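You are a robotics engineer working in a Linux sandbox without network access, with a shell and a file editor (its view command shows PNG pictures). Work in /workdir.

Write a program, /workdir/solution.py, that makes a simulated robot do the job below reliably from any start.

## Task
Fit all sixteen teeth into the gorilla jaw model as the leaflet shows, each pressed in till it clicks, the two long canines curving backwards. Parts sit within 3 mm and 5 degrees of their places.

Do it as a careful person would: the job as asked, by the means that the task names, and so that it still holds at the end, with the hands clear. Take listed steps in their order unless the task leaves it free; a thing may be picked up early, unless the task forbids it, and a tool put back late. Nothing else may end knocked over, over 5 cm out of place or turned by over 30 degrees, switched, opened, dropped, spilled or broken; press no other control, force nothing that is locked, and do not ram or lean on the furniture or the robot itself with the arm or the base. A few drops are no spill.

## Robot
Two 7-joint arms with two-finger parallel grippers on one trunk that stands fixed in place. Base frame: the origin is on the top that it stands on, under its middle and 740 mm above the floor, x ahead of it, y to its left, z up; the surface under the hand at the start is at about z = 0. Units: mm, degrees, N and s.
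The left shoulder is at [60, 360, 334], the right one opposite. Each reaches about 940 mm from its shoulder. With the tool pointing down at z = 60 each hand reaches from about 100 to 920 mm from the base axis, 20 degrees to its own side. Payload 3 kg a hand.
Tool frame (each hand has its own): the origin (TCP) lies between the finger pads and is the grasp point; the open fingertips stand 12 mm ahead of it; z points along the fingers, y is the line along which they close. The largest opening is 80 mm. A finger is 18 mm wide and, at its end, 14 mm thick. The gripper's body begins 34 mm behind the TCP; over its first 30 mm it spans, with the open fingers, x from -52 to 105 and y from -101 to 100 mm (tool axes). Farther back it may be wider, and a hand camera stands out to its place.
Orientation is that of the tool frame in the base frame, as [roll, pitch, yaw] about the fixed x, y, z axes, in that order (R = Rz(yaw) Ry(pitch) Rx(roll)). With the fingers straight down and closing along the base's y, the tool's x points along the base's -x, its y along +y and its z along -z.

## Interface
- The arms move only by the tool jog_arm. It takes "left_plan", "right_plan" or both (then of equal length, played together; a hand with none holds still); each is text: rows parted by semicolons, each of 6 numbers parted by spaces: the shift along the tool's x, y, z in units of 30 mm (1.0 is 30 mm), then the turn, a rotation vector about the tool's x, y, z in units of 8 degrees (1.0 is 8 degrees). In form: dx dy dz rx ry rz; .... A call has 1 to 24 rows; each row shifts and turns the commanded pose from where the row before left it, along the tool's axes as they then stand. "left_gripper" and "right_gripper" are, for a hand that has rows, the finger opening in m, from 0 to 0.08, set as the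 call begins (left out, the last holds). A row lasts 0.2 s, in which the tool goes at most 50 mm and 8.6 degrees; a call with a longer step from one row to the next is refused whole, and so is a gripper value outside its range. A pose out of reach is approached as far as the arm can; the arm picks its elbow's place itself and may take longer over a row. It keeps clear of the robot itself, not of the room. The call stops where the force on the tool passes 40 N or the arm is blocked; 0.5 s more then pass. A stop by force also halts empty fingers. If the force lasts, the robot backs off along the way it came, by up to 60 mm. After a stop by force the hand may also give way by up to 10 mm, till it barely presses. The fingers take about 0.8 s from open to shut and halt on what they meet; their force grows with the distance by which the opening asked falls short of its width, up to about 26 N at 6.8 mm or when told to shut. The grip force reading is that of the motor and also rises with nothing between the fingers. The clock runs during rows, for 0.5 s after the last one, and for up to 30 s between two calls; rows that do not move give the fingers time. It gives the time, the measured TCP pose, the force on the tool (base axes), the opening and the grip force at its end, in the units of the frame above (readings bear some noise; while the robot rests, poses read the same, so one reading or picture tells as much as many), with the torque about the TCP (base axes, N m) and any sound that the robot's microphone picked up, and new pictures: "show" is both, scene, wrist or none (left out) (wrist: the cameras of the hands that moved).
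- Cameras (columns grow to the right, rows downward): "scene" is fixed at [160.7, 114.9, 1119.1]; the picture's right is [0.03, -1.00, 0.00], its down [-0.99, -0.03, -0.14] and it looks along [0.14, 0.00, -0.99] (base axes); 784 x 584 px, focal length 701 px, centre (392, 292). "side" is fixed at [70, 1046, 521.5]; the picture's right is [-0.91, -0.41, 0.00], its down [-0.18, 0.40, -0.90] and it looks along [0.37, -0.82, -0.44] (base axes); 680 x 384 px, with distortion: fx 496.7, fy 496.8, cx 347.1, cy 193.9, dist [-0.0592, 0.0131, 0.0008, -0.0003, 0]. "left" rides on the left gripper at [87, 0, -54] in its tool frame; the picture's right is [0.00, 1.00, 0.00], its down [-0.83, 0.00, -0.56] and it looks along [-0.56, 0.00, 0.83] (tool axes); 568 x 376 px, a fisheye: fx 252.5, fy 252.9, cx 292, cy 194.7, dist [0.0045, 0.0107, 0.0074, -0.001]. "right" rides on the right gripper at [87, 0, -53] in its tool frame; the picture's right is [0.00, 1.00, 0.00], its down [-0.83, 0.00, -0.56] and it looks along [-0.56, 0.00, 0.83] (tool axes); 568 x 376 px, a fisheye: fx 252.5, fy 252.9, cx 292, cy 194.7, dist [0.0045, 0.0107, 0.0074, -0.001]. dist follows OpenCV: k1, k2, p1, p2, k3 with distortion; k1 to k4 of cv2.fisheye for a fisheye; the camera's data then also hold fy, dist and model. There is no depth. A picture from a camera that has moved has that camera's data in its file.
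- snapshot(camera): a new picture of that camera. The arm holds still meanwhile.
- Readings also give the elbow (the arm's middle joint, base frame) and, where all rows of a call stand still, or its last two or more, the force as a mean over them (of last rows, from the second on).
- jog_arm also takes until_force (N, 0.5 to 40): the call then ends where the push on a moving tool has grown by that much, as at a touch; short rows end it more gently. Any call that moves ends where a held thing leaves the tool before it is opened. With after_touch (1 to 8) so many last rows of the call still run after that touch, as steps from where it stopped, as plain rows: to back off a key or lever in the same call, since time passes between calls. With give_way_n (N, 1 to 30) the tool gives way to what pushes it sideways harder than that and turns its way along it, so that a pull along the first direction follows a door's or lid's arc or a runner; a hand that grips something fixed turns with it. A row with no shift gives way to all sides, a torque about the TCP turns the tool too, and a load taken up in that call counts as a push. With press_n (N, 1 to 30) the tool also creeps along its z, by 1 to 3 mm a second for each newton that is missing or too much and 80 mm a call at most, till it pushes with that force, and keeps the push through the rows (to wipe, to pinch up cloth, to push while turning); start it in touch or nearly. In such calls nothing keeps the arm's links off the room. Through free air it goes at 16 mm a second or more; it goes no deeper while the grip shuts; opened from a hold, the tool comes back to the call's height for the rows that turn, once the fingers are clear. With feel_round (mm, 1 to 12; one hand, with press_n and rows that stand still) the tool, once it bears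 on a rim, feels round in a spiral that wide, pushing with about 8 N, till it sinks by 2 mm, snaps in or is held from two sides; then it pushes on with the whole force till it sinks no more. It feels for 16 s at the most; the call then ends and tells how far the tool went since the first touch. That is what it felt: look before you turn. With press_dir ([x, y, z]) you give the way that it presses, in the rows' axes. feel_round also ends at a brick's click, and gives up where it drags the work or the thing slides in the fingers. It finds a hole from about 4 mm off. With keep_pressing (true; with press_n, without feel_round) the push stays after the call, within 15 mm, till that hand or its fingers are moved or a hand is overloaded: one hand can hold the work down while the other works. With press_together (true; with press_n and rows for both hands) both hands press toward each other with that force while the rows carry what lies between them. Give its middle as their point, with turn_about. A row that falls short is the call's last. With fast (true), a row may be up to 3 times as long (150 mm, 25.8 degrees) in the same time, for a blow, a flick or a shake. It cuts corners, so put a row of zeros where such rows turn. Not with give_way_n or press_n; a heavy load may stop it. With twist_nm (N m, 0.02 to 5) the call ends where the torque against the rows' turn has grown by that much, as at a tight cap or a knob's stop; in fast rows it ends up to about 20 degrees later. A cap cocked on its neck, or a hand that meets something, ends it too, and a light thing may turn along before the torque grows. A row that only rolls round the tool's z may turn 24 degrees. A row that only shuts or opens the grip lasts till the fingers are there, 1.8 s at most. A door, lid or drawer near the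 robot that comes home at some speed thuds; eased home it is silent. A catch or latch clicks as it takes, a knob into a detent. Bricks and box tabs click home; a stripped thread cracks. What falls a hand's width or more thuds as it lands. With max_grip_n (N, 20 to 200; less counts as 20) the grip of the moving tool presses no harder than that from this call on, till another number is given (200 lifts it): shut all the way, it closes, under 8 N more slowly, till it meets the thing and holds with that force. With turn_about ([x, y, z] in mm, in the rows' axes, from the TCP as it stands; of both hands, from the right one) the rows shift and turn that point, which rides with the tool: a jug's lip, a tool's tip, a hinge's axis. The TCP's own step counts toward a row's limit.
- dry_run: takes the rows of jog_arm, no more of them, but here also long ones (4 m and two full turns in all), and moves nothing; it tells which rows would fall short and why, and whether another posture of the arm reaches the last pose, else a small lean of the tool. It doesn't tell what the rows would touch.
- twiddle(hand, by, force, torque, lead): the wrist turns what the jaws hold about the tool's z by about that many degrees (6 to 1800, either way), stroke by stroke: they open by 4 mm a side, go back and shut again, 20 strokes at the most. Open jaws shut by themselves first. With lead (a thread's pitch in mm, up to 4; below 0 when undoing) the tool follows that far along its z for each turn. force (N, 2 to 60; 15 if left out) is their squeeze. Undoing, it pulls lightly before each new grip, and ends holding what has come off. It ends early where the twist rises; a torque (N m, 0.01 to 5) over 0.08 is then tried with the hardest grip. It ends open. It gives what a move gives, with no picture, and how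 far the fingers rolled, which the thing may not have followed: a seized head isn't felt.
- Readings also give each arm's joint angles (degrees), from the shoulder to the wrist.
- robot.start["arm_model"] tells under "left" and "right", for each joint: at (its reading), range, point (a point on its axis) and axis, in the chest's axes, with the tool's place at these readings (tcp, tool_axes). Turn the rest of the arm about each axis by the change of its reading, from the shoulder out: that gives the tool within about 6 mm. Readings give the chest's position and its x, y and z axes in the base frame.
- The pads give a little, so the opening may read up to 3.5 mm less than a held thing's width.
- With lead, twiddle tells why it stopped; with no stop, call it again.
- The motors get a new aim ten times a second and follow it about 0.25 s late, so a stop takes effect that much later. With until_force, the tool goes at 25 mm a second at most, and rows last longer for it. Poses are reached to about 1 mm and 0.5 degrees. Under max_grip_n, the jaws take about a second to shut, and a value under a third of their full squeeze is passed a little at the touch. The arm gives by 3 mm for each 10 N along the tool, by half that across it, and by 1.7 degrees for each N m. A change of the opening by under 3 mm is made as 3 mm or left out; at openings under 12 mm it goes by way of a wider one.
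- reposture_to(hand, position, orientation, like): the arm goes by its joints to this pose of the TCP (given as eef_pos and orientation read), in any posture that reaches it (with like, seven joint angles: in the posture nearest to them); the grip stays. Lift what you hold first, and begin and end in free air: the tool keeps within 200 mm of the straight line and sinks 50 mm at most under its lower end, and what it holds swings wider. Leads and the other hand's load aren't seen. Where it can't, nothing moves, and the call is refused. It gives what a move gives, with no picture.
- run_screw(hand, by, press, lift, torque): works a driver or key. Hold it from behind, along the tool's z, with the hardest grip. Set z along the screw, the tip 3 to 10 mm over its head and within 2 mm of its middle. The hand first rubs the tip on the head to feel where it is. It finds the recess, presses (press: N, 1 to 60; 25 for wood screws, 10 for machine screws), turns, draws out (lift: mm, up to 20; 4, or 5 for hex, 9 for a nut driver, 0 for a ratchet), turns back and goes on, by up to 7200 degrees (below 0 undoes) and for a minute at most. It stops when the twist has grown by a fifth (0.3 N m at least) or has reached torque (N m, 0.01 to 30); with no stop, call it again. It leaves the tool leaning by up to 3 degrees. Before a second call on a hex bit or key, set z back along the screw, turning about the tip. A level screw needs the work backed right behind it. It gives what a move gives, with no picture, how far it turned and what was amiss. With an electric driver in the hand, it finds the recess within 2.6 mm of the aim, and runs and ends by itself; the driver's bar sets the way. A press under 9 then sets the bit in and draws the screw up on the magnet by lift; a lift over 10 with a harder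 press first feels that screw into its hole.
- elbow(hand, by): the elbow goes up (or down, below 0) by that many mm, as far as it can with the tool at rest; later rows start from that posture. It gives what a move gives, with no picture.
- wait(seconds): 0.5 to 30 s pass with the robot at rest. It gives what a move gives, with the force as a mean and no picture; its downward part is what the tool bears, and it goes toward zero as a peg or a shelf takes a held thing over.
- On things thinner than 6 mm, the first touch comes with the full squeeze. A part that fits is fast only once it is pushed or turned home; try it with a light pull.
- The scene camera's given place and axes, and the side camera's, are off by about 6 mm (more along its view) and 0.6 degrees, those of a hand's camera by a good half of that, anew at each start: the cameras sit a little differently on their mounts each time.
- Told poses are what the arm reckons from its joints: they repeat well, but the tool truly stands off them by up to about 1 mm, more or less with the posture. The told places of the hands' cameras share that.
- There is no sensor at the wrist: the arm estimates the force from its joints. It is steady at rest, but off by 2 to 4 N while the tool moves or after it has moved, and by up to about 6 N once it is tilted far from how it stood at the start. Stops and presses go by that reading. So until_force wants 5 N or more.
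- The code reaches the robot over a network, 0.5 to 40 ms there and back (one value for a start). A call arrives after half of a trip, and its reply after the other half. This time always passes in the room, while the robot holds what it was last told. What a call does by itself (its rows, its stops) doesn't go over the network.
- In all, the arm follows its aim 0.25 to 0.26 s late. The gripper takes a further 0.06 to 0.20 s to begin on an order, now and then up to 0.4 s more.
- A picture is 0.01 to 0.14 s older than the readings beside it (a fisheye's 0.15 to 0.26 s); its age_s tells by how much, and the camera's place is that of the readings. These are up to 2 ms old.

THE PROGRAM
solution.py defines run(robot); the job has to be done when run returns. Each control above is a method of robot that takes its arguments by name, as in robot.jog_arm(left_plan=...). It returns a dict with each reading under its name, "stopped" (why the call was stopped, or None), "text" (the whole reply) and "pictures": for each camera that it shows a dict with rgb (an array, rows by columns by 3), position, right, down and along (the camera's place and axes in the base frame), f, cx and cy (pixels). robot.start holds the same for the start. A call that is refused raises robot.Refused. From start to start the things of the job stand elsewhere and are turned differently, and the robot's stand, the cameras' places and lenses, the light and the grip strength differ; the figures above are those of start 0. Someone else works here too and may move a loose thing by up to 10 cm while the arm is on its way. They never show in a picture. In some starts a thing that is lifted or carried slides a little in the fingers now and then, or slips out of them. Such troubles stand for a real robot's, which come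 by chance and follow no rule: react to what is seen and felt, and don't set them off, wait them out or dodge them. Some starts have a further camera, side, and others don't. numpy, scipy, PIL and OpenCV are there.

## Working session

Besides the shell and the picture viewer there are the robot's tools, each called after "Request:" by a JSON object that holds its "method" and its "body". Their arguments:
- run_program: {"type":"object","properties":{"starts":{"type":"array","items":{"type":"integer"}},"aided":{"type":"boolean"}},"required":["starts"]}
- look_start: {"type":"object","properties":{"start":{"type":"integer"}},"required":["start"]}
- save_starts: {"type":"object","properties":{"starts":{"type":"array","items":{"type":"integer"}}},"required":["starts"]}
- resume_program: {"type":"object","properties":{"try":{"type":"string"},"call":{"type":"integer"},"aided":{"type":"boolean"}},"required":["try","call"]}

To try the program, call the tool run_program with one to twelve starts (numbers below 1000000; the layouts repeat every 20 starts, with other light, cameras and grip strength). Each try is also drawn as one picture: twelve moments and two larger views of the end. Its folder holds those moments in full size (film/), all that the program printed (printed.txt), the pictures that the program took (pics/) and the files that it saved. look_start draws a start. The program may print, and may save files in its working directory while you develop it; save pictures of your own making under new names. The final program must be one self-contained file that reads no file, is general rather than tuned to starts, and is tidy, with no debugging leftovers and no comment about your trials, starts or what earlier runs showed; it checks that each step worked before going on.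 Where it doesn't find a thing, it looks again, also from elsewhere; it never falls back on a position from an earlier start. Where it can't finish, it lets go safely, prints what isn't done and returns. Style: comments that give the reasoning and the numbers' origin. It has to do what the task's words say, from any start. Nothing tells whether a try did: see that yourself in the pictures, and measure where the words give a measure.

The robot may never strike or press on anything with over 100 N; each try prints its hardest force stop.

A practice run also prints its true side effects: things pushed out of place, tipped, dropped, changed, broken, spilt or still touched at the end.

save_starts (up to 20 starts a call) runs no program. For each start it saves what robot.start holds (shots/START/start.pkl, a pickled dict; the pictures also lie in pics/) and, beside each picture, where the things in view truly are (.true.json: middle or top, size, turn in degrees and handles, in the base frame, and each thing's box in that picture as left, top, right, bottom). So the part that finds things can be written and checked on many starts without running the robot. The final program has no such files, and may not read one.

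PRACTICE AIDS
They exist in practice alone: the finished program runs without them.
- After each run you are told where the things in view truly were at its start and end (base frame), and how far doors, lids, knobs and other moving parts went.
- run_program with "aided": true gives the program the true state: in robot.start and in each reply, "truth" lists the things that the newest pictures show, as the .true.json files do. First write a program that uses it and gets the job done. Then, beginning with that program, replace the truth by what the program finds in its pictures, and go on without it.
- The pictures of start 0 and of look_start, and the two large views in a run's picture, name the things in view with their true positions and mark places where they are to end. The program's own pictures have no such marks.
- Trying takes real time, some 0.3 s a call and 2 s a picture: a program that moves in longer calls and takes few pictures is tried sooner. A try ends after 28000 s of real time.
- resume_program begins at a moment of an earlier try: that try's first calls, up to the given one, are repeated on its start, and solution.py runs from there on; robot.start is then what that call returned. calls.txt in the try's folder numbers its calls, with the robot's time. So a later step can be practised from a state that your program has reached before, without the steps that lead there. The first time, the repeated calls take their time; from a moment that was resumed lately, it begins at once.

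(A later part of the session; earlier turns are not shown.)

```bash
cd /workdir && wc -l src/*.py && cat src/a_base.py src/b_models.py
```

```text
    84 src/a_base.py
   163 src/b_models.py
   374 src/c_view.py
   157 src/d_fix.py
   243 src/e_arm.py
   138 src/f_world.py
   370 src/g_plan.py
   466 src/h_job.py
  1995 total
"""Fit the sixteen teeth into the gorilla jaw model.

The teeth lie on their sides and have to go in root down, between neighbours
that leave room for the fingers only across the row. So each one is moved twice:

1. A leaning hand takes it by the crown, leans the other way and stands it in a
   hole of one of the two blue racks.
2. An upright hand takes it from there, carries it to its socket and presses
   till it clicks.

A tooth that a leaning hand can't get at is first laid on a free spot. Every
grip and every insertion is aimed from a fresh picture and checked afterwards;
a tooth that is lost on the way is looked for and begun anew.

Units are mm, degrees and N. A pose is a rotation matrix R and a position p.
"""
import itertools
from contextlib import suppress
from copy import copy
from dataclasses import dataclass, replace
from functools import partial

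import cv2
import numpy as np
from scipy import ndimage
from scipy.spatial import cKDTree
from scipy.spatial.transform import Rotation

# ---------------------------------------------------------------- geometry

UP = np.array([0., 0., 1.])
DOWN = np.diag([-1., 1., -1.])  # fingers down, hand camera on the robot's side


def turn(vector):
    return cv2.Rodrigues(np.radians(np.asarray(vector, float)))[0]


def turn_of(R):
    return Rotation.from_matrix(R).as_rotvec(degrees=True)


def rx(angle):
    return turn([angle, 0, 0])


def ry(angle):
    return turn([0, angle, 0])


def rz(angle):
    return turn([0, 0, angle])


def length(vector):
    return np.linalg.norm(vector, axis=-1)


def unit(vector):
    return vector / length(vector)[..., None]


def bearing(vector):
    return np.degrees(np.arctan2(vector[1], vector[0]))


def angle_between(a, b):
    return np.degrees(np.arccos(np.clip(a @ b, -1, 1)))


def grid(*axes):
    return np.stack(np.meshgrid(*axes, indexing="ij"), -1).reshape(-1, len(axes)).astype(float)


def box_skin(low, high, step):
    """Points on the top and the four sides of a box."""
    points = grid(*[np.linspace(a, b, int(np.ceil((b - a) / step)) + 1) for a, b in zip(low, high)])
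    return points[(points == high).any(1) | (points[:, :2] == low[:2]).any(1)]


class Setback(Exception):
    """A step didn't work out; the tooth in question is looked for and begun anew."""


# ---------------------------------------------------------------- the parts

# All sizes in this section are the parts' own, measured with the hand cameras.

ORDER = ("molar", "premolar", "incisor", "canine")  # the leaflet's steps 2 to 5


def ring(z, half_x, half_y, y=0., x=0., power=2., count=24):
    """A level cross-section; a higher power makes it more square."""
    angle = np.arange(count) * 2 * np.pi / count
    c, s = np.cos(angle), np.sin(angle)
    radius = (abs(c) ** power + abs(s) ** power) ** (-1 / power)
    return np.c_[x + half_x * radius * c, y + half_y * radius * s, np.full(count, z)]


class Shape:
    """A kind of tooth as convex pieces; origin at the neck, z up the crown.

    root, crown and cusp are rows of z, half x, half y and offset y, x. The root's
    last span has the kind's colour. rests are the (tilt, roll) in which it comes
    to lie, socket the half size of its socket, waist the z where the crown is
    widest and so where the pads belong.
    """

    def __init__(self, tip, root, crown, power, rests, socket, waist, cusp=(), bent=False):
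        self.tip, self.rests, self.socket, self.waist = tip, rests, np.array(socket), waist
        self.half = np.max([row[1:3] for row in crown], 0)
        self.depth = -root[-1][0]
        root = [ring(*row, power=5.2) for row in root]
        crown = [ring(*row, power=power) for row in crown]
        pieces = [(tip, root[2:]), ("root", root[:3]), ("under", crown[:1])]
        if bent:
            pieces += [("ivory", crown[:4])] + [("ivory", crown[i:i + 2]) for i in range(3, len(crown) - 1)]
        else:
            pieces.append(("ivory", crown))
        if cusp:
            one = np.vstack([ring(*row, count=12) for row in cusp])
            pieces += [("ivory", [one * (sx, sy, 1)]) for sx in (-1, 1) for sy in ((-1, 1) if cusp[0][3] else (1,))]
        self.colours = [colour for colour, _ in pieces]
        self.vertices = np.vstack([np.vstack(rings) for _, rings in pieces])
        self.starts = np.cumsum([0] + [len(np.vstack(rings)) for _, rings in pieces])
        # Half a turn about z changes nothing, save on the bent canine.
        self.flips = (0,) if bent else (0, 180)
        # The skin at about 3 mm, for keeping clear of it.
        rings = np.array(root[::-1] + crown)
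        skin = np.vstack([self.vertices, ((rings[1:] + rings[:-1]) / 2).reshape(-1, 3)])
        self.skin = skin[np.unique(np.round(skin / 3), axis=0, return_index=True)[1]]


SHAPES = {
    "molar": Shape(
        "yellow", [(0, 8, 10.5), (-6.9, 8, 10.5), (-12, 6.4, 8.2), (-16.5, 4.4, 5.5)],
        [(0, 11.8, 13.1), (3, 13, 14.4), (9, 13, 14.5), (13, 12.3, 13.5)], 3.4,
        [(69.5, 0), (65.5, 90), (73, 45), (73, 135), (180, 0)], (8.3, 10.8), 6.5,
        cusp=[(10, 6.1, 6.7, 6.9, 6.4), (14, 5.4, 6.1, 6.9, 6.4), (16.4, 3, 2.7, 6.9, 6.4), (17.2, .6, .6, 6.9, 6.4)]),
    "premolar": Shape(
        "green", [(0, 7.5, 5.4), (-7, 7.5, 5.4), (-12, 5.8, 4.3), (-16.8, 3.8, 2.9)],
        [(0, 10.3, 9.5), (3, 11.4, 10.1), (9, 11.5, 10.3), (13.5, 11, 8.9)], 3.7,
        [(78, 0), (80, 90)], (7.8, 5.8), 6.5,
        cusp=[(11, 5.7, 9.8, 0, 5.9), (16, 4, 5.8, 0, 5.9), (18.5, 1.8, 2.3, 0, 5.9), (19.5, .4, .4, 0, 5.9)]),
    "incisor": Shape(
        "blue", [(0, 4.5, 5.4), (-6.8, 4.5, 5.4), (-12, 3.5, 4.2), (-16.9, 2.4, 2.8)],
        [(0, 7.2, 7.9), (3, 7.5, 8.5), (8.9, 7.9, 8.4), (11, 8, 7.4), (19, 8.1, 3.3), (22.4, 7.7, 1.2)], 3.3,
        [(94, 0), (86, 90)], (4.8, 5.8), 6),
    "canine": Shape(
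        "red", [(0, 7.2, 8.9), (-7, 7.2, 8.9), (-16, 5.8, 6.9), (-20.8, 3.6, 4.7)],
        [(0, 11.4, 12.3), (4, 12, 13), (10.8, 11.7, 12.8, .1), (15, 10.8, 11.8, .5), (22, 8.9, 9.9, 1.8),
         (29, 6.9, 7.7, 4), (36, 4.5, 5, 7.1), (41, 1.9, 2.4, 9.8), (42.9, .7, .5, 10.7)], 3.0,
        [(96, 90), (96, 270), (105, 0)], (7.8, 9.3), 6.5, bent=True),
}


@dataclass(eq=False)
class Tooth:
    kind: str
    R: np.ndarray
    p: np.ndarray
    floor: float = 0.   # height of what it lies on
    trust: float = 0.   # how good the picture was that gave this pose; about 1 from 25 cm
    failures: int = 0

    @property
    def shape(self):
        return SHAPES[self.kind]

    @property
    def middle(self):
        return self.p + self.shape.waist * self.R[:, 2]

    @property
    def tilt(self):
        return angle_between(self.R[:, 2], UP)

    def skin(self):
        return self.shape.skin @ self.R.T + self.p

    def solid(self, margin):
        """A pose and, in its frame, a box round the crown and one round the root."""
        vertices = self.shape.vertices
        parts = vertices[vertices[:, 2] >= 0], vertices[vertices[:, 2] < 0]
        boxes = np.array([[part.min(0) - margin, part.max(0) + margin] for part in parts])
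        boxes[1, 1, 2] = 0
        return self.R, self.p, boxes

    def moved(self, R, p):
        return replace(self, R=R @ self.R, p=R @ self.p + p)

    def turned(self, R, about):
        return self.moved(R, about - R @ about)


@dataclass(eq=False)
class Hole:
    """A socket or a rack hole: its place on the top, and the turn of a tooth in it."""
    kind: str
    x: float
    y: float
    yaw: float = 0.


@dataclass(eq=False)
class Fixture:
    """The jaw or a rack: something with holes that stands flat on the table."""
    yaw: float
    p: np.ndarray
    holes: list

    def place(self, points):
        return np.asarray(points, float) @ rz(self.yaw).T + self.p

    def local(self, points):
        return (points - self.p) @ rz(self.yaw)

    def covers(self, point, margin=0.):
        return (abs(self.local(point)[..., :2]) < self.HALF + margin).all(-1)

    def seated(self, hole, flip=0):
        """The tooth as it stands when it is all the way in."""
        return Tooth(hole.kind, rz(self.yaw + hole.yaw + flip), self.place([hole.x, hole.y, self.SEAT]))


class Rack(Fixture):
    HALF, TOP, SEAT = np.array([99, 51]), 27.7, 28.
    PLAY = .65  # its holes are this much wider than the sockets, each side
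    PLACES = grid([-75, -25, 25, 75], [-26, 26])
    BLOCKS = np.array([[[-99, -51, 0], [99, 51, TOP]]])


class Jaw(Fixture):
    """Origin under the middle of the black plate, y towards the rami (backwards)."""
    HALF, PLATE, TOP, SEAT = np.array([95, 130]), 10., 49.5, 51.6
    PLAY = 0.
    BLOCKS = np.array([[[-95, -130, 0], [95, 130, PLATE]],
                       [[-66, -101, 22], [-34, 76, TOP]], [[34, -101, 22], [66, 76, TOP]],  # gums
                       [[-42, -113, 22], [42, -84, TOP]],
                       [[-65, 72, PLATE], [-46, 127, 94]], [[46, 72, PLATE], [65, 127, 94]]])  # rami
    # Back to front, and the incisors from one end: then one side of each socket is still free.
    SOCKETS = ([Hole("molar", x, y) for y in (52, 21.5, -9.1) for x in (-50, 50)]
               + [Hole("premolar", x, y) for y in (-35.6, -58.1) for x in (-50, 50)]
               + [Hole("incisor", x, y) for x, y in ((-27, -97.2), (-9, -99.2), (9, -99.2), (27, -97.2))]
               + [Hole("canine", x, -84.1) for x in (-50, 50)])
```

```bash
cd /workdir && cat src/c_view.py src/d_fix.py
```

```text
# ---------------------------------------------------------------- pictures

# Colours as log(R/G), log(B/G) and log brightness, each less the mat's own: that
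# takes out the light and the camera's cast. Mean and spread of each material.
PALETTE = [
    ("mat", (0, 0, -.1), (.03, .035, .3)),
    ("rack", (-.13, .33, -.25), (.07, .06, .3)),
    ("gum", (.65, .14, 0), (.15, .07, .3)),
    ("dark", (.12, .15, -1.1), (.15, .15, .35)),
    ("grey", (.16, .15, .1), (.03, .025, .35)),
    ("ivory", (.18, .07, .25), (.035, .04, .3)),
    ("ivory", (.14, -.04, -.4), (.04, .04, .35)),  # in shade, lit by the mat
    ("root", (.28, -.16, .05), (.05, .08, .3)),
    ("root", (.23, -.22, -.35), (.05, .06, .3)),
    ("yellow", (.33, -.55, -.1), (.06, .2, .3)),
    ("green", (-.22, -.2, -.4), (.12, .08, .3)),
    ("blue", (-.3, .5, -.5), (.1, .1, .3)),
    ("red", (.8, -.02, -.4), (.2, .08, .3)),
]
TIPS = ("yellow", "green", "blue", "red")
LABELS = ("none", "under", "ivory", "root") + TIPS


def colours(rgb):
    logs = np.log(cv2.GaussianBlur(rgb, (0, 0), .6) + 8)  # the 8 quiets the grain of dark pixels
    return np.dstack([logs[..., 0] - logs[..., 1], logs[..., 2] - logs[..., 1], logs.mean(-1)])


def mat_colour(rgb):
    """The commonest greenish colour in a picture that looks down on the table."""
    pixels = colours(rgb)[::4, ::4].reshape(-1, 3)
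    pixels = pixels[(pixels[:, 0] < -.02) & (pixels[:, 1] < -.02) & (pixels[:, 2] > 3.7)]  # greenish and lit
    if len(pixels) < 100:
        raise Setback("the picture shows next to nothing of the mat")
    mat = np.median(pixels, 0)
    for _ in range(3):
        mat = np.median(pixels[np.argsort(length(pixels[:, :2] - mat[:2]))[:len(pixels) // 2]], 0)
    return mat


def classify(rgb, mat):
    """For each material, how likely each pixel is to show it."""
    pixels, odds = colours(rgb), {}
    for name, mean, spread in PALETTE:
        off = (pixels - np.float32(mat + mean)) / np.float32(spread)
        density = (1 + np.einsum("ijk,ijk->ij", off, off) / 5) ** -4 / np.float32(np.prod(spread))  # long-tailed
        odds[name] = odds.get(name, 0) + density
    total = sum(odds.values())
    return {name: value / total for name, value in odds.items()}


def sample(image, uv):
    uv = uv.astype(np.float32)
    return cv2.remap(image, uv[..., 0], uv[..., 1], cv2.INTER_LINEAR)


def blocked(eye, points, solids):
    """Which points lie behind or inside the solids, each a pose and boxes in its frame."""
    hit = np.zeros(len(points), bool)
    for R, p, boxes in solids:
        start = (eye - p) @ R
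        shares = (boxes[:, :, None] - start) / ((points - eye) @ R + 1e-9)
        enter, leave = shares.min(1).max(-1), shares.max(1).min(-1)
        hit |= ((enter < leave) & (enter < .99) & (leave > 0)).any(0)
    return hit


class View:
    """A picture with its camera. mount is the camera's shift and turn from its told place."""

    def __init__(self, picture, mount=np.zeros(6), mat=None):
        self.rgb = picture["rgb"].astype(np.float32)
        self.told_p = np.array(picture["position"], float)
        self.told_R = Rotation.from_matrix(np.c_[picture["right"], picture["down"], picture["along"]]).as_matrix()
        self.focal = np.array([picture["f"], picture.get("fy", picture["f"])])
        self.centre = np.array([picture["cx"], picture["cy"]])
        self.fisheye = np.r_[picture["dist"][::-1], 1] if picture.get("model") == "fisheye" else None
        self.remount(mount)
        self.mat = mat_colour(self.rgb) if mat is None else mat
        self.shows = shows = classify(self.rgb, self.mat)
        self.hand = []  # the hand's own solids, where it is in the picture
        # What a pixel says for (above 0) or against each label of a drawn tooth. Another tooth
        # colour counts little against it, for blur mixes them, and so does a rack, which may hide it.
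        tips = sum(shows[name] for name in TIPS)
        base = .7 * (shows["ivory"] + shows["root"] + shows["rack"] + shows["grey"]) - 1
        self.evidence = np.dstack([0 * base, 0 * base] + [base + .7 * tips + 1.3 * shows[n] for n in LABELS[2:4]]
                                  + [base - 2 * tips + 6 * shows[n] for n in TIPS])

    def remount(self, mount):
        self.R, self.p = self.told_R @ turn(mount[3:]), self.told_p + self.told_R @ mount[:3]

    def project(self, points):
        local = (points - self.p) @ self.R
        if self.fisheye is None:
            return local[..., :2] / local[..., 2:] * self.focal + self.centre
        radius = length(local[..., :2]) + 1e-9
        angle = np.arctan2(radius, local[..., 2])
        scale = angle * np.polyval(self.fisheye, angle * angle) / radius
        return local[..., :2] * scale[..., None] * self.focal + self.centre

    def ray(self, uv):
        flat = (uv - self.centre) / self.focal
        radius = length(flat)[..., None] + 1e-9
        angle = np.arctan(radius) if self.fisheye is None else radius
        for _ in range(0 if self.fisheye is None else 6):
            angle = radius / np.polyval(self.fisheye, angle * angle)
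        return np.concatenate([flat / radius * np.sin(angle), np.cos(angle)], -1) @ self.R.T

    def on_level(self, uv, z):
        ray = self.ray(uv)
        return self.p + ray * (z - self.p[2]) / np.minimum(ray[..., 2:], -1e-3)

    def sight(self, points):
        """Pixels per mm."""
        return self.focal[0] / length(points - self.p)

    def frames(self, points, margin=6):
        uv, (height, width) = self.project(points), self.rgb.shape[:2]
        inside = ((uv > margin) & (uv < np.array([width, height]) - margin)).all(-1)
        if self.fisheye is not None:  # the image circle's rim, and the hand's body at the bottom
            inside &= (length(uv - self.centre) < 275 - margin) & (uv[..., 1] < .9 * height - margin)
        return inside

    def plain(self, tooth, solids):
        """The share of a tooth's crown that is in plain view."""
        points = tooth.skin()[tooth.shape.skin[:, 2] > 2][::4]
        return (self.frames(points) & ~blocked(self.p, points, solids + self.hand)).mean()

    def slopes(self, points, normals):
        """How far each point's pixel goes along its normal for a step along x, y and z."""
        return ((self.project(points[:, None] + .01 * np.eye(3)) - self.project(points)[:, None])
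                * normals[:, None]).sum(-1) / .01

    def scan(self, image, uv, normals, reach):
        """The image along short lines across an edge, in quarter pixels, with 3 px extra each end."""
        return sample(image, uv[:, None] + np.arange(-4 * reach - 12, 4 * reach + 13)[:, None] / 4 * normals[:, None])


def peaks(strength, gate):
    """On each scan line, the offset (px) and strength of the best step that the gate lets pass."""
    rows, middle = np.arange(len(strength)), strength.shape[1] // 2
    best = (strength * gate)[:, 12:-12].argmax(1) + 12
    for _ in range(4):  # the gate only picks the step; its place is the strength's own peak
        best = best + np.sign(strength[rows, best + 1] - strength[rows, best - 1]).astype(int) * (
            np.maximum(strength[rows, best + 1], strength[rows, best - 1]) > strength[rows, best])
    before, top, after = (strength[rows, best + i] for i in (-1, 0, 1))
    fine = np.clip((before - after) / np.minimum(2 * (before - 2 * top + after), -1e-6), -1, 1)
    return (best - middle + fine) / 4, np.where(top >= np.maximum(before, after), top * gate[rows, best], 0)


def steps_in(profile):
    """Change per pixel along scan lines."""
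    return 4 * ndimage.gaussian_filter1d(profile, 2.5, axis=1, order=1)


def edge_weight(off, reach):
    """Edges are good to about half a pixel; those far off are likely something else's."""
    return 4 / (1 + (off / (.25 * reach)) ** 2)


# ---------------------------------------------------------------- finding teeth

def draw(shape, uv, eye_z, size):
    """Labels of a tooth whose vertices fall on uv, far pieces first, and each piece's outline."""
    if eye_z > 0:
        order = shape.tip, "root", "ivory"
    elif eye_z > shape.vertices[0, 2]:
        order = shape.tip, "ivory", "under", "root"
    else:
        order = "ivory", "under", "root", shape.tip
    image, hulls = np.zeros(size[::-1], np.uint8), []
    for depth, name in enumerate(order):
        for colour, first, last in zip(shape.colours, shape.starts, shape.starts[1:]):
            if colour == name:
                hull = cv2.convexHull(uv[first:last].astype(np.float32), returnPoints=False)[:, 0] + first
                cv2.fillConvexPoly(image, np.round(uv[hull] * 16).astype(np.int32), LABELS.index(name), shift=4)
                hulls.append((hull, LABELS.index(name), [0] + [LABELS.index(n) for n in order[:depth]]))
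    return image, hulls


class Sketch:
    """A tooth as a view would show it, drawn three times as fine as the picture."""

    def __init__(self, view, tooth):
        self.view, self.tooth = view, tooth
        self.points = tooth.shape.vertices @ tooth.R.T + tooth.p
        self.uv = view.project(self.points)
        self.corner = np.floor(self.uv.min(0)) - 4
        size = (3 * (self.uv.max(0) - self.corner + 4)).astype(int)
        eye_z = (view.p - tooth.p) @ tooth.R[:, 2]
        self.image, self.hulls = draw(tooth.shape, 3 * (self.uv - self.corner), eye_z, size)

    def pixels(self):
        """Rows, columns and labels of the picture's pixels that it covers."""
        rows, columns = np.nonzero(self.image[::3, ::3])
        labels = self.image[3 * rows, 3 * columns]
        rows, columns = rows + int(self.corner[1]), columns + int(self.corner[0])
        keep = (rows >= 0) & (rows < self.view.rgb.shape[0]) & (columns >= 0) & (columns < self.view.rgb.shape[1])
        return rows[keep], columns[keep], labels[keep]

    def support(self, evidence):
        """The evidence for it, summed (in square mm) and as a mean."""
        values = evidence[self.pixels()]
        return values.sum() / self.view.sight(self.tooth.p) ** 2, values.sum() / max(len(values), 1)

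    def edges(self, reach, solids):
        """Points on its visible borders, their normals, the way to the picture's edge, and if there is one."""
        def label_at(uv):
            return self.image[tuple(np.round(3 * (uv - self.corner)).astype(int).T[::-1])]

        found = []
        for hull, label, behind in self.hulls:
            sides = self.uv[np.roll(hull, -1)] - self.uv[hull]
            run = np.cumsum(length(sides))
            marks = np.arange(1, run[-1], 2.5)
            i = np.searchsorted(run, marks)
            share = 1 - (run[i] - marks)[:, None] / length(sides[i])[:, None]
            uv, normals = self.uv[hull[i]] + share * sides[i], unit(sides[i])[:, ::-1] * (1, -1)
            seen = ((label_at(uv - .8 * normals) == label) & np.isin(label_at(uv + .5 * normals), behind)
                    & (label_at(uv + 2 * normals) != label) & (label > 1))
            points = self.points[hull[i]] * (1 - share) + self.points[np.roll(hull, -1)[i]] * share
            found.append((points[seen], normals[seen], np.full(seen.sum(), label)))
        points, normals, labels = map(np.concatenate, zip(*found))
        view = self.view
        seen = view.frames(points, 3) & ~blocked(view.p, points, solids)
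        points, normals, labels = points[seen], normals[seen], labels[seen]
        if not len(points):
            return points, normals, np.zeros(0), np.zeros(0, bool)
        uv = view.project(points)
        colour = view.scan(view.rgb, uv, normals, reach)
        grey = colour.mean(-1, keepdims=True)  # hue counts more: shadows change only the grey
        strength = length(steps_in(np.concatenate([grey, 2.5 * (colour - grey)], -1)))
        own = np.zeros_like(strength)
        for label in set(labels):
            these = labels == label
            own[these] = view.scan(view.shows[LABELS[label]], uv[these], normals[these], reach)
        # A true border has the piece's colour 2 px inside and something else 2 px outside.
        off, strength = peaks(strength, (.3 + np.roll(own, 8, 1)) * (1.3 - np.roll(own, -8, 1)) / 1.69)
        return points, normals, off, strength > 1.5


def fit_tooth(view, guess, spread, solids=(), axes=np.eye(3), reaches=(5, 4, 3, 2, 2)):
    """Move a tooth till its outline lies on the picture's edges.

    spread tells how far it may be from the guess, along and about the axes.
    Returns the tooth and the share of its outline that has an edge within a pixel or 0.6 mm.
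    """
    tooth, frame = guess, np.kron(np.eye(2), axes)
    prior = frame @ np.diag(1 / np.square(spread)) @ frame.T
    for reach in reaches:
        points, normals, off, found = Sketch(view, tooth).edges(reach, [*solids, *view.hand])
        slopes = view.slopes(points, normals)
        J = np.hstack([slopes, np.radians(np.cross(points - tooth.middle, slopes))])
        weight = found * edge_weight(off, reach) / 4  # neighbouring points err alike: four count as one
        back = np.r_[guess.middle - tooth.middle, turn_of(guess.R @ tooth.R.T)]
        change = np.linalg.solve(prior + J.T @ (J * weight[:, None]), prior @ back + J.T @ (weight * off))
        met = (found & (abs(off) < max(1, .6 * view.sight(tooth.p)))).sum() / max(len(off), 15)
        tooth = tooth.turned(turn(change[3:]), tooth.middle).moved(np.eye(3), change[:3])
    return tooth, met


LYING = (8, 8, .8, 5, 5, 20)      # only its place on the floor and its heading are open
STANDING = (1, 1, .4, 3, 3, 3)    # the play of a tooth in its hole
JAMMED = (2, 2, 2, 8, 8, 15)      # with only its root's tip in it
FAINT = .65                       # pixels per mm under which the kinds can't be told apart


class Finder:
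    """Finds lying teeth by comparing the picture with drawings of every way that they can lie."""
    CELL, SIDE, SHIFT = 2., 41, 6  # drawings of 41 cells of 2 mm hold a canine; they slide 6 cells each way

    def __init__(self):
        self.poses, self.banks = [], {}
        for kind, shape in SHAPES.items():
            for (tilt, roll), heading in itertools.product(shape.rests, range(0, 360, 15)):
                R = rz(heading) @ rx(tilt) @ rz(roll)
                p = -shape.waist * R[:, 2] * (1, 1, 0) - (shape.vertices @ R[2]).min() * UP
                self.poses.append(Tooth(kind, R, p))

    def bank(self, slope):
        """The drawings as seen along +y, looking down by slope."""
        if slope not in self.banks:
            axes, images = rx(-90 - slope), []
            for tooth in self.poses:
                uv = (tooth.shape.vertices @ tooth.R.T + tooth.p - tooth.middle) @ axes[:, :2] / self.CELL
                images.append(draw(tooth.shape, uv + self.SIDE // 2, -axes[:, 2] @ tooth.R[:, 2], (self.SIDE,) * 2)[0])
            self.banks[slope] = np.array(images)[:, None] == np.arange(2, len(LABELS))[:, None, None]
        return np.float32(self.banks[slope].reshape(len(self.poses), -1))

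    def guesses(self, view, evidence, pixel, floor):
        """The drawings that best explain the picture round a pixel, as teeth on that floor."""
        ray = view.ray(pixel)
        facing, slope = rz(bearing(ray) - 90), np.degrees(np.arcsin(-ray[2]))
        axes = (facing @ rx(-90 - slope))[:, :2]
        cells = np.arange(-(self.SIDE // 2) - self.SHIFT, self.SIDE // 2 + self.SHIFT + 1) * self.CELL
        plane = view.on_level(pixel, floor + 12) + np.dstack(np.meshgrid(cells, cells)) @ axes.T
        uv = view.project(plane)
        patch = np.array([sample(np.ascontiguousarray(evidence[..., i]), uv) for i in range(2, len(LABELS))])
        windows = np.lib.stride_tricks.sliding_window_view(patch, (self.SIDE, self.SIDE), (1, 2))
        count = 2 * self.SHIFT + 1
        scores = windows.transpose(1, 2, 0, 3, 4).reshape(count * count, -1) @ self.bank(15 * round(slope / 15)).T
        picked = []
        for i in np.argsort(-scores.max(0)):
            tooth = self.poses[i]
            if len(picked) == 5 or scores[:, i].max() < .6 * scores.max():
                break
            # A few unlike ones: no more than three of a kind, and none that only differs by a step in heading.
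            alike = [t for t in picked if t.kind == tooth.kind]
            if len(alike) < 3 and all(length(turn_of(facing @ tooth.R @ t.R.T)) > 32 for t in alike):
                row, column = np.array(divmod(scores[:, i].argmax(), count)) + self.SIDE // 2
                middle = view.on_level(uv[row, column], floor + tooth.middle[2])
                picked.append(replace(tooth.moved(facing, middle - tooth.middle), floor=floor))
        return picked

    def find(self, view, world, known):
        """The loose teeth in a view, save the known ones, and balls for what looks like tooth but fits none."""
        evidence, teeth, strays = view.evidence.copy(), [], []
        left = cv2.morphologyEx(np.uint8(view.shows["ivory"] > .5), cv2.MORPH_OPEN, np.ones((3, 3))) > 0
        points = view.on_level(np.argwhere(left)[:, ::-1], 0)
        pale = world.pale_solids()
        before = [tooth.solid(2) for tooth in world.teeth if view.plain(tooth, pale) > .5]  # ivory on ivory
        left[left] = (world.on_table(points) & (view.sight(points) > FAINT) & view.frames(points)
                      & ~blocked(view.p, points, view.hand)
                      & (~blocked(view.p, points, pale) | blocked(view.p, points, before)))

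        def explain(tooth):
            rows, columns, _ = Sketch(view, tooth).pixels()
            evidence[rows, columns] = np.minimum(evidence[rows, columns], -.2)
            covered = np.zeros(left.shape, np.uint8)
            covered[rows, columns] = 1
            left[cv2.dilate(covered, np.ones((5, 5))) > 0] = False

        for tooth in known:
            explain(tooth)
        for _ in range(40):
            untried = np.uint8(left)
            for stray in strays:
                radius = int(stray[3] * view.sight(stray[:3]))
                cv2.circle(untried, np.int32(view.project(stray[:3])).tolist(), radius, 0, -1)
            # Begin at the thickest patch of ivory; even an incisor on its side is 10 mm wide.
            depth = cv2.distanceTransform(untried, cv2.DIST_L2, 3)
            if depth.max() < 2.5:
                break
            pixel = np.array(np.unravel_index(depth.argmax(), depth.shape)[::-1])
            floors = world.floors(view, pixel)
            spot = view.on_level(pixel, max(floors) + 12)
            if depth.max() > 3 * view.sight(spot):
                behind = view.on_level(pixel[None], 0)
                lying = [t for t in world.teeth if t.tilt >= 30 and blocked(view.p, behind, [t.solid(2)])]
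                lying += [guess for floor in floors for guess in self.guesses(view, evidence, pixel, floor)]
                tooth = self.best_fit(view, evidence, world.standing(view, pixel), lying, world)
                if tooth is None:
                    strays.append(np.r_[spot, depth.max() / view.sight(spot) + 4])
                    continue
                teeth.append(tooth)
                explain(tooth)
                strays = [stray for stray in strays if length(stray[:3] - spot) > 45]  # these may make sense now
            left &= cv2.circle(np.zeros(left.shape, np.uint8), pixel.tolist(), int(depth.max()) + 2, 1, -1) == 0
        return teeth, strays

    @staticmethod
    def best_fit(view, evidence, standing, lying, world):
        """The guess that fits best, if any does. One that has jammed askew in its hole must fit much better."""
        jammed = [t.turned(rz(yaw), t.p).moved(np.eye(3), 3 * UP) for t in standing for yaw in (-40, 0, 40, 90)]
        options = [(guess, spread, odds) for guesses, spread, odds in (
            (standing, STANDING, 1), (lying, LYING, 1), (jammed, JAMMED, .7)) for guess in guesses]
        best, best_score, solids = None, 0, world.solids()
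        for guess, spread, odds in options:
            tooth, met = fit_tooth(view, guess, spread, solids, reaches=(4, 3, 2, 2))
            total, mean = Sketch(view, tooth).support(evidence)
            if mean > .3 and met > .5 and odds * total * met > best_score and world.has_room(tooth):
                best, best_score = tooth, odds * total * met
                tooth.trust = float(view.sight(tooth.p) * met ** 2 * view.plain(tooth, solids) ** 2)
        return best
# ---------------------------------------------------------------- finding the jaw, the racks and the leaflet

class Leaflet(Fixture):
    """An A3 board on a stand. Origin in the middle of its foot; it leans back along x by 30 degrees or more."""
    HALF, DEPTH = np.array([0, 215]), 215.
    SKIN = np.vstack([grid(np.linspace(0, 300, 31), np.linspace(-215, 215, 44)) @ [[.5, 0, .866], [0, 1, 0]],
                      [(x, y, z) for x, y, z in grid(np.arange(20, DEPTH, 15), [-215, 215], np.arange(0, 260, 15))
                       if z < 1.73 * x]])


def inside(xy, low, high, margin=0):
    return ((xy > np.array(low)[:2] - margin) & (xy < np.array(high)[:2] + margin)).all(-1)


def stencils(sort):
    """What to expect from above: rows of height, materials, and weights for points round the origin."""
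    def solid(blocks, rim):
        return lambda xy: (2 * np.any([inside(xy, *b) for b in blocks], 0)
                           - 1. * np.any([inside(xy, *b, rim) for b in blocks], 0))

    def apart(xy, places):
        return abs(xy[..., None, :] - places).max(-1).min(-1)

    if sort is Rack:
        top = solid(Rack.BLOCKS, 15)
        return [(Rack.TOP, ["rack"], lambda xy: top(xy) - 4 * (apart(xy, Rack.PLACES) < 6))]
    if sort is Jaw:
        gums, plate = solid(Jaw.BLOCKS[1:4], 12), solid(Jaw.BLOCKS[:1], 15)
        sockets = np.array([(hole.x, hole.y) for hole in Jaw.SOCKETS])
        return [(Jaw.TOP, ["gum", "ivory"], lambda xy: gums(xy) * (apart(xy, sockets) > 10)),
                (Jaw.PLATE, ["dark"], lambda xy: .5 * plate(xy) * ~inside(xy, (-70, -115), (70, 130)))]
    return [(0, ["grey", "ivory", "dark", "root", "gum"],
             lambda xy: 2 * inside(xy, (0, -212), (80, 212)) - 1. * inside(xy, (-40, -260), (80, 260)))]


def search(view, sort, centre, reach, yaws, cell):
    """Slide a fixture's stencils over the picture: the yaw and the place that match best."""
    size = int((length(sort.HALF) + (60 if sort is Leaflet else 15)) / cell)
    near = np.dstack(np.meshgrid(*[np.arange(-size, size + 1) * cell] * 2))
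    far = np.dstack(np.meshgrid(*[np.arange(-size - int(r / cell), size + int(r / cell) + 1) * cell + c
                                  for r, c in zip(reach, centre)]))
    layers = []
    for height, names, weights in stencils(sort):
        points = np.dstack([far, np.full(far.shape[:2], height)])
        shown = sample(sum(view.shows[name] for name in names), view.project(points))
        layers.append((np.float32((2 * shown - 1) * view.frames(points)), np.float32(weights(near))))
    best = (-np.inf,)
    for yaw in yaws:
        spin = cv2.getRotationMatrix2D((size, size), -float(yaw), 1)
        score = sum(cv2.matchTemplate(image, cv2.warpAffine(stencil, spin, stencil.shape), cv2.TM_CCORR)
                    for image, stencil in layers)
        row, column = np.unravel_index(score.argmax(), score.shape)
        best = max(best, (score.max(), yaw, *far[row + size, column + size]))
    return best[1], np.array([best[2], best[3], 0])


def border(x, y, half, z, count, share):
    """Points on the straight middles of a rectangle's sides, and their outward normals."""
    normals = np.repeat([[1., 0, 0], [-1, 0, 0], [0, 1, 0], [0, -1, 0]], count, 0)
    along = np.tile(np.linspace(-share, share, count), 4)[:, None] * abs(normals[:, [1, 0, 2]])
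    return (normals + along) * np.r_[half, 0] + (x, y, z), normals


def hole_border(fixture, hole):
    half = SHAPES[hole.kind].socket + fixture.PLAY
    return border(hole.x, hole.y, half[::-1] if hole.yaw else half, fixture.TOP, 3, .5)


def scan_border(view, fixture, points, normals, mix, reach, solids, far_only=False):
    """The visible ones of these border points, their normals in the picture, and the steps across them.

    mix is the blend of red, green and blue that rises outwards there.
    """
    placed, outward = fixture.place(points), normals @ rz(fixture.yaw).T
    uv = view.project(placed)
    across = unit(view.project(placed + .1 * np.cross(UP, outward)) - uv)[:, ::-1] * (1, -1)
    scale = ((view.project(placed + .1 * outward) - uv) * across).sum(1) / .1
    seen = view.frames(placed) & (abs(scale) > .6) & ~blocked(view.p, placed + UP, solids + view.hand)
    if far_only:  # a near edge borders on its own side wall and hardly shows
        seen &= ((view.p - placed) * outward).sum(1) < 0
    across = (across * np.sign(scale)[:, None])[seen]
    if not seen.any():
        return points[seen], across, np.zeros((0, 8 * reach + 25))
    return points[seen], across, steps_in(view.scan(view.rgb, uv[seen], across, reach) @ np.float32(mix))


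def fixture_edges(view, fixture, holes, reach, solids):
    """Points on a fixture's rims, their normals, the way to the picture's edge, and if there is one."""
    rack = isinstance(fixture, Rack)
    found = [scan_border(view, fixture, *border(0, 0, fixture.HALF - .3, fixture.BLOCKS[0, 1, 2], 14, .9),
                         (.5, .5, -1) if rack else (0, 1, 0), reach, solids, far_only=True)]
    if holes:
        rims = map(np.vstack, zip(*[hole_border(fixture, hole) for hole in holes]))
        found.append(scan_border(view, fixture, *rims, (0, .5, .5) if rack else (1, 0, 0), reach, solids))
    points, normals, strength = map(np.concatenate, zip(*found))
    off, strength = peaks(strength, np.ones_like(strength))
    return fixture.place(points), normals, off, strength > 3


def read_holes(view, rack):
    """Each hole of a rack is made for one kind of tooth, lengthwise or across: tell them by their size."""
    holes, radii = [], np.arange(2, 16, .25)
    starts, outward = border(0, 0, np.zeros(2), Rack.TOP, 1, 0)
    lines = starts[:, None, None] + outward[:, None, None] * radii[:, None] + np.cross(outward, UP)[
        :, None, None] * np.array([-2, 0, 2])[:, None, None]
    for x, y in Rack.PLACES:
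        points = rack.place(lines + (x, y, 0)).reshape(12, -1, 3)
        uv = view.project(points)
        if (not view.frames(points).all() or blocked(view.p, points[:, -1], view.hand).any()
                or sample(view.shows["ivory"], uv).mean() > .1):
            continue  # out of the picture, or a tooth stands in it
        rise = steps_in(sample(view.rgb[..., 2], uv).reshape(4, 3, -1).mean(1))
        half = radii[rise.argmax(1)].reshape(2, 2).mean(1) - Rack.PLAY + .5  # the lit rim makes them look smaller
        holes.append(min((Hole(kind, x, y, yaw) for kind in ORDER for yaw in (0, 90)),
                         key=lambda hole: length(SHAPES[hole.kind].socket - (half[::-1] if hole.yaw else half))))
    return holes


def adjust(views, fixtures, solids, mount=None, loose=20., reaches=(6, 4, 3, 2, 2)):
    """Move fixtures till their rims lie on the pictures' edges; given a mount, refine that too.

    fixtures pairs each with its empty holes; loose is how far they may be off. Returns
    the mount and, for each fixture, how many rim points were looked at and how many met.
    """
    first = np.array([[*f.p, f.yaw] for f, _ in fixtures]).ravel()
    count, calibrate = len(first), mount is not None
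    # Unknowns: x, y, z and yaw of each fixture, the mount, and for each view the arm's
    # error of about half a mm. The mount's spread is the stated one; a fixture's height is
    # known, but the arm's idea of it is not.
    spread = np.r_[np.tile([loose, loose, .3 if calibrate else .7, loose / 3], len(fixtures)),
                   np.array([4, 4, 4, .5, .5, .5]) if calibrate else np.full(6, 1e-3),
                   np.tile([.5, .5, .5, .06, .06, .06] if calibrate else np.full(6, 1e-3), len(views))]
    state = np.zeros(len(spread))
    state[2:count:4] = first[2::4]
    state[count:count + 6] = mount if calibrate else 0
    for reach in reaches:
        H, g, met = np.diag(spread ** -2.), -state / spread ** 2, np.zeros((len(fixtures), 2))
        for (j, view), (i, (fixture, holes)) in itertools.product(enumerate(views), enumerate(fixtures)):
            own = slice(count + 6 * j + 6, count + 6 * j + 12)
            if calibrate:
                view.remount(state[count:count + 6] + state[own])
            points, normals, off, found = fixture_edges(view, fixture, holes, reach, solids())
            slopes, J = view.slopes(points, normals), np.zeros((len(points), len(state)))
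            J[:, 4 * i:4 * i + 4] = np.c_[slopes, np.radians(np.cross(points - fixture.p, slopes)[:, 2])]
            J[:, count:count + 6] = J[:, own] = -np.c_[slopes @ view.R,
                                                       np.radians(np.cross(points - view.p, slopes)) @ view.R]
            weight = found * edge_weight(off, reach) / 3  # the three points of a side err alike
            H += J.T @ (J * weight[:, None])
            g += J.T @ (weight * off)
            met[i] += len(off), (found & (abs(off) < 1)).sum()
        change = np.linalg.solve(H, g)
        state += change
        for (fixture, _), step in zip(fixtures, change[:count].reshape(-1, 4)):
            fixture.p, fixture.yaw = fixture.p + step[:3], fixture.yaw + step[3]
    return state[count:count + 6], met
```

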